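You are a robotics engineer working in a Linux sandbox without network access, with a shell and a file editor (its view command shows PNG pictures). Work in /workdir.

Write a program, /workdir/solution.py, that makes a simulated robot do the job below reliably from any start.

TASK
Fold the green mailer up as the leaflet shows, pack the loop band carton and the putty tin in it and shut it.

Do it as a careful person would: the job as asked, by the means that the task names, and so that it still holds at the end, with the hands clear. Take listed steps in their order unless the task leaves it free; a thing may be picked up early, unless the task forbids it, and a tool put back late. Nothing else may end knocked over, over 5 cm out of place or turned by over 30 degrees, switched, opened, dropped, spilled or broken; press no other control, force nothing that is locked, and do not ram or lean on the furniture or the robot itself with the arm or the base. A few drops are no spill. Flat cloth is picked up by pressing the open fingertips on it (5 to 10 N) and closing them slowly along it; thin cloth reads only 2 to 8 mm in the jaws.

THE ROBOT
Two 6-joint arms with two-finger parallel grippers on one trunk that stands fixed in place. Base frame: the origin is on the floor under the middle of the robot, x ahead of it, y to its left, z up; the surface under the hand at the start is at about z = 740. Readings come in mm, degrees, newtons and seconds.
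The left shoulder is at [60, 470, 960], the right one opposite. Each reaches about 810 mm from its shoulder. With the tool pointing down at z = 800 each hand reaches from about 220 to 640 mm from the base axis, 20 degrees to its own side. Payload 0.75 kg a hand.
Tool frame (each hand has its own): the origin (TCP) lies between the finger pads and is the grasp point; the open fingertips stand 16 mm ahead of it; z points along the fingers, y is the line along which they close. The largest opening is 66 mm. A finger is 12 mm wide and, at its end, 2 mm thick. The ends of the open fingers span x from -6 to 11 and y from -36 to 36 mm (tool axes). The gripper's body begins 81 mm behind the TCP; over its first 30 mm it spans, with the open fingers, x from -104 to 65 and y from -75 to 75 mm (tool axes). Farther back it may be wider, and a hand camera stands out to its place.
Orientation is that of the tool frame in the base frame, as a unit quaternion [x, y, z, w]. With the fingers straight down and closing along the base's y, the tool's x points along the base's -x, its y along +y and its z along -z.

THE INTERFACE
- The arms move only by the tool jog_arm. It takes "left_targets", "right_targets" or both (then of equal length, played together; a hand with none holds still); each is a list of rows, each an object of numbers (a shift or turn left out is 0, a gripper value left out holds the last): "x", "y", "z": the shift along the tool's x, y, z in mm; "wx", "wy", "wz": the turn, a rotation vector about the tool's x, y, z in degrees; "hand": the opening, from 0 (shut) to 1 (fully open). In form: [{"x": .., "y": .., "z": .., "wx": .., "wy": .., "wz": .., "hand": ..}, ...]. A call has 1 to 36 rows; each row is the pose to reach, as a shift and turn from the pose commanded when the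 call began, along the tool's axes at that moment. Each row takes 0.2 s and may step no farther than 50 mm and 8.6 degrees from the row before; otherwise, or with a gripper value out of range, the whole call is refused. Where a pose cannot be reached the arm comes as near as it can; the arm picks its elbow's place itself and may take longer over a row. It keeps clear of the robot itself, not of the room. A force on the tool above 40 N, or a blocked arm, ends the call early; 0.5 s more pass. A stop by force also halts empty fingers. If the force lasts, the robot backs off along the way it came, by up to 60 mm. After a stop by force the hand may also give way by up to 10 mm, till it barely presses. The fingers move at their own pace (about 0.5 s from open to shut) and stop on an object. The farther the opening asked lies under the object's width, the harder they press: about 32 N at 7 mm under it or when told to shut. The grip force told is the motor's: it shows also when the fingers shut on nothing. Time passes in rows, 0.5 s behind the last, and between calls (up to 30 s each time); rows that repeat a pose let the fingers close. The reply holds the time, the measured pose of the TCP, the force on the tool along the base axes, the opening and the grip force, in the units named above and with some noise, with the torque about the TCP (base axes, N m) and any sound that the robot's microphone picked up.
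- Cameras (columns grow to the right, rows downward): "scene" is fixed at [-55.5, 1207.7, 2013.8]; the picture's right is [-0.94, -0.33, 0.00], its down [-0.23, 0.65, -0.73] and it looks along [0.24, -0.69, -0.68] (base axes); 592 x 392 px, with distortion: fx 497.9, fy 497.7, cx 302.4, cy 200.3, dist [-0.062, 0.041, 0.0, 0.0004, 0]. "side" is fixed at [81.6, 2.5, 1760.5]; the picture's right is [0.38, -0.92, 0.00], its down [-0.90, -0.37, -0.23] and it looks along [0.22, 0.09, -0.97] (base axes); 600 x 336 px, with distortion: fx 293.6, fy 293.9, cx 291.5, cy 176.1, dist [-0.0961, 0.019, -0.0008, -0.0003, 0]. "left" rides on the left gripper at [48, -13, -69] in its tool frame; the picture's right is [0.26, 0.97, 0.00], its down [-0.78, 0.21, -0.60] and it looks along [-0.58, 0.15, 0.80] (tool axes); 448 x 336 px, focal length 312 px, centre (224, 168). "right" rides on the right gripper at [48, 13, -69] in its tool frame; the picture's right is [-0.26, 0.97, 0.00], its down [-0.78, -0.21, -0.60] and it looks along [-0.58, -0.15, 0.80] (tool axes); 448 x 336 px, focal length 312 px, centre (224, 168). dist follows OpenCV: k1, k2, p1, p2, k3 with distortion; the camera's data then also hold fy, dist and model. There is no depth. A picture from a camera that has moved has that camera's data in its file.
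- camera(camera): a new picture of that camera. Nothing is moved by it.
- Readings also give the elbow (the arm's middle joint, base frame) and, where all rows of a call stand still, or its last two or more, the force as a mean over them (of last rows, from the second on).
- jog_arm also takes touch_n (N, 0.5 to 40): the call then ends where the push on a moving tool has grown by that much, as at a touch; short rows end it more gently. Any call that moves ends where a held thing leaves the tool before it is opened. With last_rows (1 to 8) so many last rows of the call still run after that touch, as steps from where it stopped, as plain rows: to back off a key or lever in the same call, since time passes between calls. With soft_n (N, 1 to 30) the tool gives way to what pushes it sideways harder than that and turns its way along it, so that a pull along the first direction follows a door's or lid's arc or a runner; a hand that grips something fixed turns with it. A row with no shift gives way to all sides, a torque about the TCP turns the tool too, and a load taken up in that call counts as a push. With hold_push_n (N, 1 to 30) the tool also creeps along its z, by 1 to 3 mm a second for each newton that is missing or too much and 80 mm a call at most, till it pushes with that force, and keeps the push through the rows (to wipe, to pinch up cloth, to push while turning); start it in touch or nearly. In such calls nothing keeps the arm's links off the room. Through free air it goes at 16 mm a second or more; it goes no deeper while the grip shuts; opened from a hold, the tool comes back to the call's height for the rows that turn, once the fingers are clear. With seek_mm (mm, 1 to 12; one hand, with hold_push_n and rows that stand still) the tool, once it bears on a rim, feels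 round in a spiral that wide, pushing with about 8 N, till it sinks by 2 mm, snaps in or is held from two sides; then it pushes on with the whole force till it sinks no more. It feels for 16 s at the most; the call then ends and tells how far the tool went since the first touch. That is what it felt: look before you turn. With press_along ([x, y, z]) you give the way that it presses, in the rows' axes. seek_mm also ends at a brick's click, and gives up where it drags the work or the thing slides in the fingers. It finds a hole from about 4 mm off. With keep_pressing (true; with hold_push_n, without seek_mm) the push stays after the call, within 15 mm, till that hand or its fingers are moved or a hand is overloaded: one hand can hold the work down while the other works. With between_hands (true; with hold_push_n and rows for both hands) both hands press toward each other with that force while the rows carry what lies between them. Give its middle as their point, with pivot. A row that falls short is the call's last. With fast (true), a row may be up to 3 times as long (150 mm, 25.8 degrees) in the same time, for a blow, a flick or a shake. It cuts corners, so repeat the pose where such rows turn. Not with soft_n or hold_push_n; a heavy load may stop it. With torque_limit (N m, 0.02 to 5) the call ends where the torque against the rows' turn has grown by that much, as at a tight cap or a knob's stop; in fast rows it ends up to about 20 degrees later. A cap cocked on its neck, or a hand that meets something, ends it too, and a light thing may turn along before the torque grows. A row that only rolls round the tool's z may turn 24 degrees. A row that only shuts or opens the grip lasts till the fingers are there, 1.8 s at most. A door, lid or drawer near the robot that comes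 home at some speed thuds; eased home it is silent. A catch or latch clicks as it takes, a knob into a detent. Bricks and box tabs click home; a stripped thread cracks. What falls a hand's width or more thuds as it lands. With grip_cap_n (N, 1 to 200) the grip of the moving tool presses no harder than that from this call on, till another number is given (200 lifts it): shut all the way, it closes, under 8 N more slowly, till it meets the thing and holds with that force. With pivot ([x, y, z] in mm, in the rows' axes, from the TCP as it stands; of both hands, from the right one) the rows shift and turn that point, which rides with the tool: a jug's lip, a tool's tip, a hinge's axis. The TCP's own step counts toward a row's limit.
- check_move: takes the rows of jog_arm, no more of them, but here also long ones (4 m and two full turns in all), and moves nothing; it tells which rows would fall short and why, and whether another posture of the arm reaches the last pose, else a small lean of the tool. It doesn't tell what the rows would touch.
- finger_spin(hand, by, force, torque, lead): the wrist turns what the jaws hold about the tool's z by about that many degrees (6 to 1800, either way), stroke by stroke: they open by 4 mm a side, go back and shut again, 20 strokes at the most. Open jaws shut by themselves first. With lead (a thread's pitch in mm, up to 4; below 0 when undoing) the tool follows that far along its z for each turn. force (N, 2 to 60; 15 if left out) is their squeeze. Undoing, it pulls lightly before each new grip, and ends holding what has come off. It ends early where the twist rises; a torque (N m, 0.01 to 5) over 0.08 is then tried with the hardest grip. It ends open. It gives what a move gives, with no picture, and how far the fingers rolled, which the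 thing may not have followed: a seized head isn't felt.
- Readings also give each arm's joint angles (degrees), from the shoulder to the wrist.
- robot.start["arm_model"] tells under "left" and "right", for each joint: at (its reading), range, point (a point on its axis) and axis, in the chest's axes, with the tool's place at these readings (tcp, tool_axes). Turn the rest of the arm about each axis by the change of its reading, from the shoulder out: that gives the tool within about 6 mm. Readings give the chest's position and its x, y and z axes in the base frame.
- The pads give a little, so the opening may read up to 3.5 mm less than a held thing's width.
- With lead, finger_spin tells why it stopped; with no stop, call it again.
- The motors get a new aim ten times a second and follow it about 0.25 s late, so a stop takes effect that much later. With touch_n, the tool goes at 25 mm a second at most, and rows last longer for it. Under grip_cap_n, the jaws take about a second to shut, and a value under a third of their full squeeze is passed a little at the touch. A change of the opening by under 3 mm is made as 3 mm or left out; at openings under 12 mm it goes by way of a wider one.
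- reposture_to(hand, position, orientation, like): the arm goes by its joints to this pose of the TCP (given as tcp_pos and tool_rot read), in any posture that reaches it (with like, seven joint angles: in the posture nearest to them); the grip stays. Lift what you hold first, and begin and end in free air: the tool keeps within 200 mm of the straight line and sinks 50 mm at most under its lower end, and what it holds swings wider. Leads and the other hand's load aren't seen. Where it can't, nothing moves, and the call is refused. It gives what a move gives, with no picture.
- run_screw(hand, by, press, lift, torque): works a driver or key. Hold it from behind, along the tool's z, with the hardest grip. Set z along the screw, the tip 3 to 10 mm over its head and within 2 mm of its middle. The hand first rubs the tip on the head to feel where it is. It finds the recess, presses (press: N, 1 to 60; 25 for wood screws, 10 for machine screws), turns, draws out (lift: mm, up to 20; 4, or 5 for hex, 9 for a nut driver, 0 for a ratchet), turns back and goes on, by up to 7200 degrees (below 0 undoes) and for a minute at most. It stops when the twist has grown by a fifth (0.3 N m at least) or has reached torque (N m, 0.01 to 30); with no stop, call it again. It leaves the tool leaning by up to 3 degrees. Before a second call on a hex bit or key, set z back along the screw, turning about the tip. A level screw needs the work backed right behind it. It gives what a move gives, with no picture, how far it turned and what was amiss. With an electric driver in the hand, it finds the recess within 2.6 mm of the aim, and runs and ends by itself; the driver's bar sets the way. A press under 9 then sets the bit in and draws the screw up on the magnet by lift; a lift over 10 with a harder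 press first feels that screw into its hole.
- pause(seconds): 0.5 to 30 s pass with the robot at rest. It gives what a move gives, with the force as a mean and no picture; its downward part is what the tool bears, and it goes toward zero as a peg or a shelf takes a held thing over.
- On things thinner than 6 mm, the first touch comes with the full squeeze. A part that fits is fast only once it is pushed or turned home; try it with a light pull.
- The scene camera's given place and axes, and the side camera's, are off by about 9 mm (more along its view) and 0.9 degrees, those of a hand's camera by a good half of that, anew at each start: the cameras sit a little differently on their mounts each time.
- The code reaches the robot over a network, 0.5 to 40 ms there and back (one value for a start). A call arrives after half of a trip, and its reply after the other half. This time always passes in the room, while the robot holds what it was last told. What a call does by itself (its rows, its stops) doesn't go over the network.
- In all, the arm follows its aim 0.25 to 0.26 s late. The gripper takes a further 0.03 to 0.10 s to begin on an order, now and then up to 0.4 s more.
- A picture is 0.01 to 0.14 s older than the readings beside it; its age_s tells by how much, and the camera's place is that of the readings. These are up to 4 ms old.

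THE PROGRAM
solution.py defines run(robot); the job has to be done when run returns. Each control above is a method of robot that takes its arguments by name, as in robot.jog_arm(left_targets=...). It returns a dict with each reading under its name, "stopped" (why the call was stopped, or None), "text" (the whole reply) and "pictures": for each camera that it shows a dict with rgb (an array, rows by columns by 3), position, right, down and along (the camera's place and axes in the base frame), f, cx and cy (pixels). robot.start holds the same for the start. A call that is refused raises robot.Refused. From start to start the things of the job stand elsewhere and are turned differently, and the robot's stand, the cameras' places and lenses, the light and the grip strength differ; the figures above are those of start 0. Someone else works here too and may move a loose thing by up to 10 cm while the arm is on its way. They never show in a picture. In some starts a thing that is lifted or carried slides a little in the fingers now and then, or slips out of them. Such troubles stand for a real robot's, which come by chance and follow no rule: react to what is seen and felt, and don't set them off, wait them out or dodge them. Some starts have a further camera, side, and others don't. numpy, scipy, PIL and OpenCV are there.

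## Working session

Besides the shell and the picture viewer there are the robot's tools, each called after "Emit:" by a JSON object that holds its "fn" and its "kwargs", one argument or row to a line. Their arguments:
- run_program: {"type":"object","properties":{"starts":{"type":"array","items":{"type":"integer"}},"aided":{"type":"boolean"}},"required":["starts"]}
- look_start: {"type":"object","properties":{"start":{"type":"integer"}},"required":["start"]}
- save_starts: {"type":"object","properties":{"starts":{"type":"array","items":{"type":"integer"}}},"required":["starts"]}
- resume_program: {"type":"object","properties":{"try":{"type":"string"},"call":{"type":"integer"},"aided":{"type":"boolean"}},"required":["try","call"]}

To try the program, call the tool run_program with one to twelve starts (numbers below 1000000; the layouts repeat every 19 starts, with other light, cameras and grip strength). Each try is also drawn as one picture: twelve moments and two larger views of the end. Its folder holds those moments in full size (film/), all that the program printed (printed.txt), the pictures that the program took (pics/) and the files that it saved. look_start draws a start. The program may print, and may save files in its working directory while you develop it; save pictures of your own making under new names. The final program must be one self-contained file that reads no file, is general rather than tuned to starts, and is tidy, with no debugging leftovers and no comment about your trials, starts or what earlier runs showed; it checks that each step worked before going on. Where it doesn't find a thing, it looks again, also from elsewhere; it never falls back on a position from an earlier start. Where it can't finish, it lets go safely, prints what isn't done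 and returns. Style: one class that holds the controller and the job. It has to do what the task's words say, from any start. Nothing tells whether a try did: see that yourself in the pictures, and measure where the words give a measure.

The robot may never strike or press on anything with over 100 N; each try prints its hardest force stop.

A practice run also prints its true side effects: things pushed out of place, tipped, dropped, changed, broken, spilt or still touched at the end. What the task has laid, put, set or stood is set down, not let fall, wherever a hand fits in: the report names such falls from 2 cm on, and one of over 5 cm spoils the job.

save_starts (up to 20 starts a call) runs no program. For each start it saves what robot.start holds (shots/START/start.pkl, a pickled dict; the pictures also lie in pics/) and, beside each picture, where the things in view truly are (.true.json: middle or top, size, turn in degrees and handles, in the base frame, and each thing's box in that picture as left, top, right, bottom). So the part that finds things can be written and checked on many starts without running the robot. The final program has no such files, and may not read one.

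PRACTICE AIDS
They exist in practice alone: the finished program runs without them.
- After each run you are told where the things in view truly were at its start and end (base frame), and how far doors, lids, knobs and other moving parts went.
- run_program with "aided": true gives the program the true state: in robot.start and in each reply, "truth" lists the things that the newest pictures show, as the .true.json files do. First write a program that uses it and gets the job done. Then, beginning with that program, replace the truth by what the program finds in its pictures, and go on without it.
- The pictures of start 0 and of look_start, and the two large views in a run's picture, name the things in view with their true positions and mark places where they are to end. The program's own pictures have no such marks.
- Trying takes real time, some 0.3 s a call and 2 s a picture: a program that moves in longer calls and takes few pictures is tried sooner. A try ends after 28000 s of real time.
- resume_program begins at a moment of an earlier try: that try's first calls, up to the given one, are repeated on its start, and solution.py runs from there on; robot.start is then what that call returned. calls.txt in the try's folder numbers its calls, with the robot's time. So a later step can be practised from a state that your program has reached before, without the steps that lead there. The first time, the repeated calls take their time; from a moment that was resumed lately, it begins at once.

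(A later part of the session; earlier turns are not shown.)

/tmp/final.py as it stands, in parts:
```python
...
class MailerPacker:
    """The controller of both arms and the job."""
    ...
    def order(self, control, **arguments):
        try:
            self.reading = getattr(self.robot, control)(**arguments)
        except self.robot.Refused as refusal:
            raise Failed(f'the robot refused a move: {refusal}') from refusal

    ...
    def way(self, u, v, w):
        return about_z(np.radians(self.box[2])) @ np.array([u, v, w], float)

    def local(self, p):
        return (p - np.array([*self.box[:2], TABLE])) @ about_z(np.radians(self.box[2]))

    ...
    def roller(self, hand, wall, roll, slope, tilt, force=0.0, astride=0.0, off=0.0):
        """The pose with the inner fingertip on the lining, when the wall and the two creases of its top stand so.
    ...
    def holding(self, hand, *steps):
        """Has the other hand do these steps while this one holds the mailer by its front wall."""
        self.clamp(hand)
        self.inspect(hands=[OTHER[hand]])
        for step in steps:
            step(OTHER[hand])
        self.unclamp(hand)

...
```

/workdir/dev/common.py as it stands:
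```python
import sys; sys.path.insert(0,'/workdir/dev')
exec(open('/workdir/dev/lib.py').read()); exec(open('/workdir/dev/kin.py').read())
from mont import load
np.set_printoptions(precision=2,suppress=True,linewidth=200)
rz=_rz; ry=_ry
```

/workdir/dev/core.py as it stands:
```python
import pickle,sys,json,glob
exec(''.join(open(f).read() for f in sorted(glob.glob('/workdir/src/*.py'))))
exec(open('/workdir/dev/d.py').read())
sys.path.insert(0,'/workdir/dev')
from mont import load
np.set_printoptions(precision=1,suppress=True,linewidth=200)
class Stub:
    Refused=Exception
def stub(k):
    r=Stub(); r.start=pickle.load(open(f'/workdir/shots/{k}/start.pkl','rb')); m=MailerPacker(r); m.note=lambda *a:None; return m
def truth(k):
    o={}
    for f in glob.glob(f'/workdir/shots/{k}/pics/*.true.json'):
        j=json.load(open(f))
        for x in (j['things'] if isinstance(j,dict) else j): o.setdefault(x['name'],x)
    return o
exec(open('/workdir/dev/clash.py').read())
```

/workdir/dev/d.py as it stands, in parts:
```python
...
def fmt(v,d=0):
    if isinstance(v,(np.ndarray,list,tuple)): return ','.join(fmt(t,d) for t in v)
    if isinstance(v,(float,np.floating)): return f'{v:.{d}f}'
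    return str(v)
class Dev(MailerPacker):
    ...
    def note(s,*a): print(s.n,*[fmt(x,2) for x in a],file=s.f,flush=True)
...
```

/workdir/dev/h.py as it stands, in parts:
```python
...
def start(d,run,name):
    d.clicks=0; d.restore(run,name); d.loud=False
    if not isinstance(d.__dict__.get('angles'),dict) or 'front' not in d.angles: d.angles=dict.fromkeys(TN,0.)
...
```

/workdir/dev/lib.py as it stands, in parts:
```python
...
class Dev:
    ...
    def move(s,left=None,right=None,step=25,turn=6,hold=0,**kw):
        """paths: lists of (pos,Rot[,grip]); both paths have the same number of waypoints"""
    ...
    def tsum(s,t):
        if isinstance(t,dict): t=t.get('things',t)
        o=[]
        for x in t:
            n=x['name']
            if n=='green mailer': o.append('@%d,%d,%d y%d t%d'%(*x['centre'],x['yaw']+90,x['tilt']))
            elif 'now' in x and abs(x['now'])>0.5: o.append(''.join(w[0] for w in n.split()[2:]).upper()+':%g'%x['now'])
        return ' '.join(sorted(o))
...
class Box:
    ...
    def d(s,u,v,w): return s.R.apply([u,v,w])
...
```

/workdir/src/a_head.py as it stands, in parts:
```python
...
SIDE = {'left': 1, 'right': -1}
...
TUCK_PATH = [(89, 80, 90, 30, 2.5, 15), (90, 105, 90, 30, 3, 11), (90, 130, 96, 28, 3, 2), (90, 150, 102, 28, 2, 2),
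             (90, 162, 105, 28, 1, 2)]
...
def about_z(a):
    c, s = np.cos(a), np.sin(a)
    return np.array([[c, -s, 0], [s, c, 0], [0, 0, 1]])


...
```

```bash
cd /workdir; cat dev/mk2.sh; grep -n "def restore" -A16 dev/core.py dev/lib.py dev/common.py 2>/dev/null | head -40; cat > dev/e50.py <<'E'
def tuck_side(self, hand):
    def pinch(slope,force=0.0):
        pose = self.roller(hand, 90, 180, slope, 28, astride=1)
        return pose._replace(p=pose.p + (3 - 0.45 * (slope - 105)) * Z, gap=0.0, push=force*pose.R[:,2])
    def rep(*a):
        self.tsum(); s=hand[0].upper(); B=about_z(-np.radians(self.box[2]))
        self.note(*a,'clicks',self.clicks,'WT',self.ta[s+'WT'],'IW',self.ta[s+'IW'],'g',self.reading[hand+'_gripper_width'],'err',B@(self.pose(hand).p-self.aim[hand].p),'F',B@self.reading[hand+'_ft_force'],self.tbox)
    self.move(**{hand: [self.roller(hand, *state) for state in TUCK_PATH]}, speed=30)
    self.move(**{hand: [pinch(SEQ[0][0])._replace(gap=26.0), pinch(SEQ[0][0])]}, rest=4, speed=20); rep('pinched')
    for slope,force in SEQ[1:]:
        self.move(**{hand: pinch(slope,force)}, rest=2, spin=12); rep('lean',slope,force)
    self.move(**{hand: self.aim[hand]._replace(gap=40.0,push=(0,0,0))}, rest=3); rep('open')
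    raise SystemExit
SEQ=[(105,0),(105,12),(111,12),(105,12),(111,12),(105,20),(111,20)]
MailerPacker.tuck_side=tuck_side
def main(d):
    d.hide=('BW','RBE','LBE'); start(d,'072_start130','right')
    try: d.holding('right',d.make_side)
    except SystemExit: pass
E
sh dev/mk2.sh dev/h.py dev/e50.py
```

```text
#!/bin/sh
cd /workdir; cat src/*.py dev/d.py dev/clash.py "$@" > solution.py; python3 -m py_compile solution.py
```

Emit:
{"fn": "resume_program", "kwargs": {
  "try": "072_start130",
  "call": 226,
  "aided": true
}}

```text
start 130: the program ran to its end; ended at 560 s after 30 calls; force stops 0; side effects: pack box front is still touched; picture: runs/073_start130/film.png
truly, at the start (base frame, mm): green mailer middle [311.0, -11.0, 741.0], turned -88.0 degrees; loop band carton middle [234.0, 358.0, 749.0], turned -5.0 degrees; green mailer inside top [315.0, -11.0, 743.0], turned -88.0 degrees; putty tin middle [430.0, -255.0, 749.0], turned 87.0 degrees; green mailer right wall top middle [315.0, -176.0, 741.0], turned to 0.0 degrees (shut 90.0, open 0.0); green mailer right inner wall middle [316.0, -210.0, 741.0], turned to 0.0 degrees (shut 90.0, open 0.0); green mailer right back ear middle [406.0, -131.0, 741.0], turned to 0.0 degrees (shut 90.0, open 0.0); green mailer right outer wall middle [314.0, -141.0, 741.0], turned to 0.0 degrees (shut 90.0, open 0.0); green mailer left outer wall middle [307.0, 119.0, 741.0], turned to 0.0 degrees (shut 90.0, open 0.0); green mailer left wall top middle [306.0, 154.0, 741.0], turned to 0.0 degrees (shut 90.0, open 0.0); green mailer left inner wall middle [305.0, 188.0, 741.0], turned to 0.0 degrees (shut 90.0, open 0.0); green mailer right lid wing middle [499.0, -116.0, 741.0],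 turned to 0.0 degrees (shut 90.0, open 0.0); green mailer left back ear middle [399.0, 114.0, 741.0], turned to 0.0 degrees (shut 90.0, open 0.0); green mailer right front ear middle [222.0, -136.0, 741.0], turned to -0.0 degrees (shut 90.0, open 0.0); green mailer left front ear middle [216.0, 109.0, 741.0], turned to -0.0 degrees (shut 90.0, open 0.0); green mailer back wall middle [404.0, -8.0, 741.0], turned to -0.0 degrees (shut 90.0, open 0.0)
truly, at the end (base frame, mm): green mailer middle [399.0, -6.0, 742.0], turned -91.0 degrees; loop band carton middle [234.0, 358.0, 749.0], turned -5.0 degrees; green mailer inside top [403.0, -6.0, 743.0], turned -91.0 degrees; putty tin middle [583.0, -266.0, 749.0], turned 87.0 degrees; green mailer left outer wall middle [401.0, 92.0, 773.0], turned to 89.9 degrees (shut 90.0, open 0.0); green mailer left inner wall middle [401.0, 85.0, 776.0], turned to 109.5 degrees (shut 90.0, open 0.0); green mailer left front ear middle [366.0, 90.0, 773.0], turned to 89.6 degrees (shut 90.0, open 0.0); green mailer left wall top middle [401.0, 89.0, 806.0], turned to 69.4 degrees (shut 90.0, open 0.0); green mailer left back ear middle [436.0, 88.0, 773.0], turned to 89.6 degrees (shut 90.0, open 0.0); green mailer right front ear middle [361.0, -100.0, 773.0], turned to 89.5 degrees (shut 90.0, open 0.0); green mailer right wall top middle [396.0, -101.0, 805.0], turned to 88.9 degrees (shut 90.0, open 0.0); green mailer front wall middle [336.0, -5.0, 773.0], turned to 87.8 degrees (shut 90.0, open 0.0); green mailer right inner wall middle [396.0, -98.0, 774.0], turned to 90.4 degrees (shut 90.0, open 0.0); green mailer right outer wall middle [396.0, -105.0, 773.0], turned to 89.5 degrees (shut 90.0, open 0.0); green mailer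 right back ear middle [431.0, -102.0, 773.0], turned to 89.5 degrees (shut 90.0, open 0.0); green mailer left lid wing middle [467.0, 103.0, 866.0], turned to -3.7 degrees (shut 90.0, open 0.0)
truly, parts that move: green mailer right wall top turns from 90 (shut) to 0 (open) degrees: 0 at the start, 0 to 98.4 on the way, 88.9 at the end; green mailer right inner wall turns from 90 (shut) to 0 (open) degrees: 0 at the start, 0 to 110.6 on the way, 90.4 at the end; green mailer right back ear turns from 90 (shut) to 0 (open) degrees: 0 at the start, -57.8 to 151 on the way, 89.5 at the end; green mailer right outer wall turns from 90 (shut) to 0 (open) degrees: 0 at the start, -0.1 to 90.4 on the way, 89.5 at the end; green mailer left outer wall turns from 90 (shut) to 0 (open) degrees: 0 at the start, 0 to 90.4 on the way, 89.9 at the end; green mailer left wall top turns from 90 (shut) to 0 (open) degrees: 0 at the start, 0 to 93.7 on the way, 69.4 at the end; green mailer left inner wall turns from 90 (shut) to 0 (open) degrees: 0 at the start, 0 to 111.6 on the way, 109.5 at the end; green mailer right lid wing turns from 90 (shut) to 0 (open) degrees: 0 at the start, 0 to 1.2 on the way, 0.9 at the end
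```

```bash
cd /workdir; grep "pinched\|lean\|open" $(ls -d runs/*_start130 | tail -1)/log.txt | cut -c1-170
```

```text
249 pinched clicks 0 WT 68.50 IW 111.40 g 14.70 err -1.83,-5.11,5.24 F 2.09,-4.56,-3.20 398.00,-7.00,-2.00
250 lean 105 12 clicks 0 WT 68.40 IW 111.60 g 14.70 err -1.44,-5.44,4.83 F -2.32,-9.25,4.00 398.00,-7.00,-2.00
251 lean 111 12 clicks 0 WT 69.30 IW 110.70 g 20.50 err 0.15,-4.87,4.51 F -12.20,9.96,16.90 398.00,-7.00,-2.00
252 lean 105 12 clicks 0 WT 68.90 IW 111.10 g 14.70 err -1.30,-5.24,3.80 F 1.53,-11.77,2.10 399.00,-7.00,-2.00
253 lean 111 12 clicks 0 WT 69.60 IW 110.40 g 20.50 err 0.10,-4.61,3.95 F -9.96,7.80,13.60 399.00,-7.00,-2.00
254 lean 105 20 clicks 0 WT 69.30 IW 110.70 g 15.00 err -0.79,-5.06,2.69 F -1.03,-13.72,5.90 399.00,-7.00,-1.00
255 lean 111 20 clicks 0 WT 69.80 IW 110.20 g 20.70 err 0.88,-4.79,2.94 F -10.29,-0.60,17.10 399.00,-7.00,-1.00
256 open clicks 0 WT 69.40 IW 109.50 g 39.80 err -2.49,-0.01,-3.89 F -2.58,3.85,-0.60 399.00,-6.00,-1.00
```

```bash
cd /workdir; cat > dev/e51.py <<'E'
def tuck_side(self, hand):
    def pinch(slope,force=0.0,dz=0.0,tilt=28,dv=0.0):
        pose = self.roller(hand, 90, 180, slope, tilt, astride=1)
        return pose._replace(p=pose.p + (3 + dz - 0.45 * (slope - 105)) * Z+self.way(0,dv*SIDE[hand],0), gap=0.0, push=force*pose.R[:,2])
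    def rep(*a):
        self.tsum(); s=hand[0].upper(); B=about_z(-np.radians(self.box[2]))
        self.note('X',*a,'c',self.clicks,'WT %.1f IW %.1f g %.1f G %.0f'%(self.ta[s+'WT'],self.ta[s+'IW'],self.reading[hand+'_gripper_width'],self.reading[hand+'_finger_force']),'at',fmt(self.local(self.pose(hand).p)),'F',fmt(B@self.reading[hand+'_ft_force']))
        if self.clicks>=2: raise SystemExit
    def cap(n): self.order('jog_arm',**{hand+'_targets':[{}]},grip_cap_n=n)
    def go(*a,**k): self.move(**{hand: pinch(*a,**k)}, rest=2, spin=12); rep('  ',a,k)
    def regrip(*a,**k):
        self.move(**{hand: self.aim[hand]._replace(gap=self.reading[hand+'_gripper_width']+5,push=(0,0,0))},rest=2)
        self.move(**{hand: [pinch(*a,**k)._replace(gap=24.0), pinch(*a,**k)]}, rest=7, speed=20); rep('pinch',a,k)
    self.move(**{hand: [self.roller(hand, *state) for state in TUCK_PATH]}, speed=30)
    self.move(**{hand: [pinch(105)._replace(gap=26.0), pinch(105)]}, rest=4, speed=20); rep('first')
    script(go,regrip,cap)
    raise SystemExit
def script(go,regrip,cap):
    regrip(105,dz=-10); go(111,dz=-10); go(111,20,dz=-10)
    regrip(97,dz=-8); go(97,20,dz=-8); go(103,20,dz=-8); go(108,20,dz=-8)
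    cap(12); regrip(105,dz=-8); go(105,15,dz=-8); go(111,15,dz=-8); go(117,15,dz=-8)
    cap(200); regrip(90,dz=-8); go(90,20,dz=-8); go(98,20,dz=-8)
MailerPacker.tuck_side=tuck_side
def main(d):
    d.hide=('BW','RBE','LBE'); start(d,'072_start130','right')
    try: d.holding('right',d.make_side)
    except SystemExit: pass
E
sh dev/mk2.sh dev/h.py dev/e51.py
```

```text
(no output)
```

Emit:
{"fn": "resume_program", "kwargs": {
  "try": "072_start130",
  "call": 226,
  "aided": true
}}

```text
start 130: the program ran to its end; ended at 584 s after 43 calls; force stops 0; side effects: pack box front is still touched; pack box left side is still touched; pack box left inner is still touched; picture: runs/074_start130/film.png
truly, at the start (base frame, mm): green mailer middle [311.0, -11.0, 741.0], turned -88.0 degrees; loop band carton middle [234.0, 358.0, 749.0], turned -5.0 degrees; green mailer inside top [315.0, -11.0, 743.0], turned -88.0 degrees; putty tin middle [430.0, -255.0, 749.0], turned 87.0 degrees; green mailer right wall top middle [315.0, -176.0, 741.0], turned to 0.0 degrees (shut 90.0, open 0.0); green mailer right inner wall middle [316.0, -210.0, 741.0], turned to 0.0 degrees (shut 90.0, open 0.0); green mailer right back ear middle [406.0, -131.0, 741.0], turned to 0.0 degrees (shut 90.0, open 0.0); green mailer right outer wall middle [314.0, -141.0, 741.0], turned to 0.0 degrees (shut 90.0, open 0.0); green mailer left outer wall middle [307.0, 119.0, 741.0], turned to 0.0 degrees (shut 90.0, open 0.0); green mailer left wall top middle [306.0, 154.0, 741.0], turned to 0.0 degrees (shut 90.0, open 0.0); green mailer left inner wall middle [305.0, 188.0, 741.0], turned to 0.0 degrees (shut 90.0, open 0.0); green mailer right lid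 wing middle [499.0, -116.0, 741.0], turned to 0.0 degrees (shut 90.0, open 0.0); green mailer left back ear middle [399.0, 114.0, 741.0], turned to 0.0 degrees (shut 90.0, open 0.0); green mailer right front ear middle [222.0, -136.0, 741.0], turned to -0.0 degrees (shut 90.0, open 0.0); green mailer left front ear middle [216.0, 109.0, 741.0], turned to -0.0 degrees (shut 90.0, open 0.0); green mailer back wall middle [404.0, -8.0, 741.0], turned to -0.0 degrees (shut 90.0, open 0.0)
truly, at the end (base frame, mm): green mailer middle [397.0, -4.0, 741.0], turned -90.0 degrees; loop band carton middle [234.0, 358.0, 749.0], turned -5.0 degrees; green mailer inside top [401.0, -4.0, 743.0], turned -90.0 degrees; putty tin middle [583.0, -266.0, 749.0], turned 87.0 degrees; green mailer left inner wall middle [397.0, 88.0, 775.0], turned to 100.9 degrees (shut 90.0, open 0.0); green mailer left outer wall middle [397.0, 94.0, 773.0], turned to 90.4 degrees (shut 90.0, open 0.0); green mailer left wall top middle [397.0, 90.0, 805.0], turned to 79.4 degrees (shut 90.0, open 0.0); green mailer left back ear middle [431.0, 91.0, 772.0], turned to 89.9 degrees (shut 90.0, open 0.0); green mailer left front ear middle [361.0, 91.0, 773.0], turned to 89.9 degrees (shut 90.0, open 0.0); green mailer right front ear middle [362.0, -99.0, 773.0], turned to 89.5 degrees (shut 90.0, open 0.0); green mailer right wall top middle [398.0, -99.0, 805.0], turned to 88.7 degrees (shut 90.0, open 0.0); green mailer front wall middle [334.0, -4.0, 773.0], turned to 87.5 degrees (shut 90.0, open 0.0); green mailer right inner wall middle [398.0, -95.0, 774.0], turned to 90.7 degrees (shut 90.0, open 0.0); green mailer right outer wall middle [398.0, -102.0, 773.0], turned to 89.6 degrees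 (shut 90.0, open 0.0); green mailer back wall middle [459.0, -4.0, 773.0], turned to 89.3 degrees (shut 90.0, open 0.0); green mailer left lid wing middle [461.0, 107.0, 865.0], turned to -3.7 degrees (shut 90.0, open 0.0)
truly, parts that move: green mailer right wall top turns from 90 (shut) to 0 (open) degrees: 0 at the start, 0 to 89.3 on the way, 88.7 at the end; green mailer right inner wall turns from 90 (shut) to 0 (open) degrees: 0 at the start, 0 to 90.7 on the way, 90.7 at the end; green mailer right back ear turns from 90 (shut) to 0 (open) degrees: 0 at the start, 0 to 0 on the way, 0 at the end; green mailer right outer wall turns from 90 (shut) to 0 (open) degrees: 0 at the start, 0 to 89.6 on the way, 89.6 at the end; green mailer left outer wall turns from 90 (shut) to 0 (open) degrees: 0 at the start, 0 to 90.4 on the way, 90.4 at the end; green mailer left wall top turns from 90 (shut) to 0 (open) degrees: 0 at the start, 0 to 96.7 on the way, 79.4 at the end; green mailer left inner wall turns from 90 (shut) to 0 (open) degrees: 0 at the start, 0 to 111.5 on the way, 100.9 at the end; green mailer right lid wing turns from 90 (shut) to 0 (open) degrees: 0 at the start, 0 to 0.9 on the way, 0.9 at the end
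```

```bash
cd /workdir; grep " X \|stopped\|Error" $(ls -d runs/*_start130 | tail -1)/log.txt | cut -c1-170
```

```text
249 X first c 0 WT 68.5 IW 111.5 g 14.5 G 30 at -4,96,28 F 4,-8,-3
251 X pinch 105 {'dz': -10} c 0 WT 72.5 IW 107.6 g 16.6 G 33 at -4,97,19 F -10,14,12
252 X    111 {'dz': -10} c 0 WT 73.9 IW 106.3 g 23.0 G 33 at -4,99,18 F -12,19,9
253 X    111,20 {'dz': -10} c 0 WT 74.2 IW 106.0 g 23.0 G 33 at -4,99,18 F -8,-6,22
255 X pinch 97 {'dz': -8} c 0 WT 74.7 IW 105.5 g 8.7 G 33 at -1,96,19 F 7,-12,-0
256 X    97,20 {'dz': -8} c 0 WT 74.6 IW 105.6 g 8.7 G 33 at -0,96,18 F -1,-12,3
257 X    103,20 {'dz': -8} c 0 WT 76.7 IW 103.6 g 13.6 G 33 at 0,98,16 F -9,3,13
258 X    108,20 {'dz': -8} c 0 WT 79.1 IW 101.3 g 19.1 G 33 at 1,101,15 F -10,5,16
261 X pinch 105 {'dz': -8} c 0 WT 79.6 IW 100.7 g 17.7 G 10 at -4,101,15 F 3,-3,-8
262 X    105,15 {'dz': -8} c 0 WT 79.6 IW 100.7 g 17.2 G 10 at -4,101,13 F -1,-9,-0
263 X    111,15 {'dz': -8} c 0 WT 79.7 IW 100.7 g 24.8 G 14 at -3,104,12 F -10,5,13
264 X    117,15 {'dz': -8} c 0 WT 79.7 IW 100.7 g 33.1 G 14 at -2,107,12 F -9,5,10
267 X pinch 90 {'dz': -8} c 0 WT 78.9 IW 101.4 g 8.3 G 32 at 1,96,18 F 8,-11,-2
268 X    90,20 {'dz': -8} c 0 WT 78.9 IW 101.4 g 8.3 G 33 at 2,96,18 F 3,-14,2
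269 X    98,20 {'dz': -8} c 0 WT 79.4 IW 100.9 g 9.2 G 33 at 2,97,17 F -7,-1,13
```

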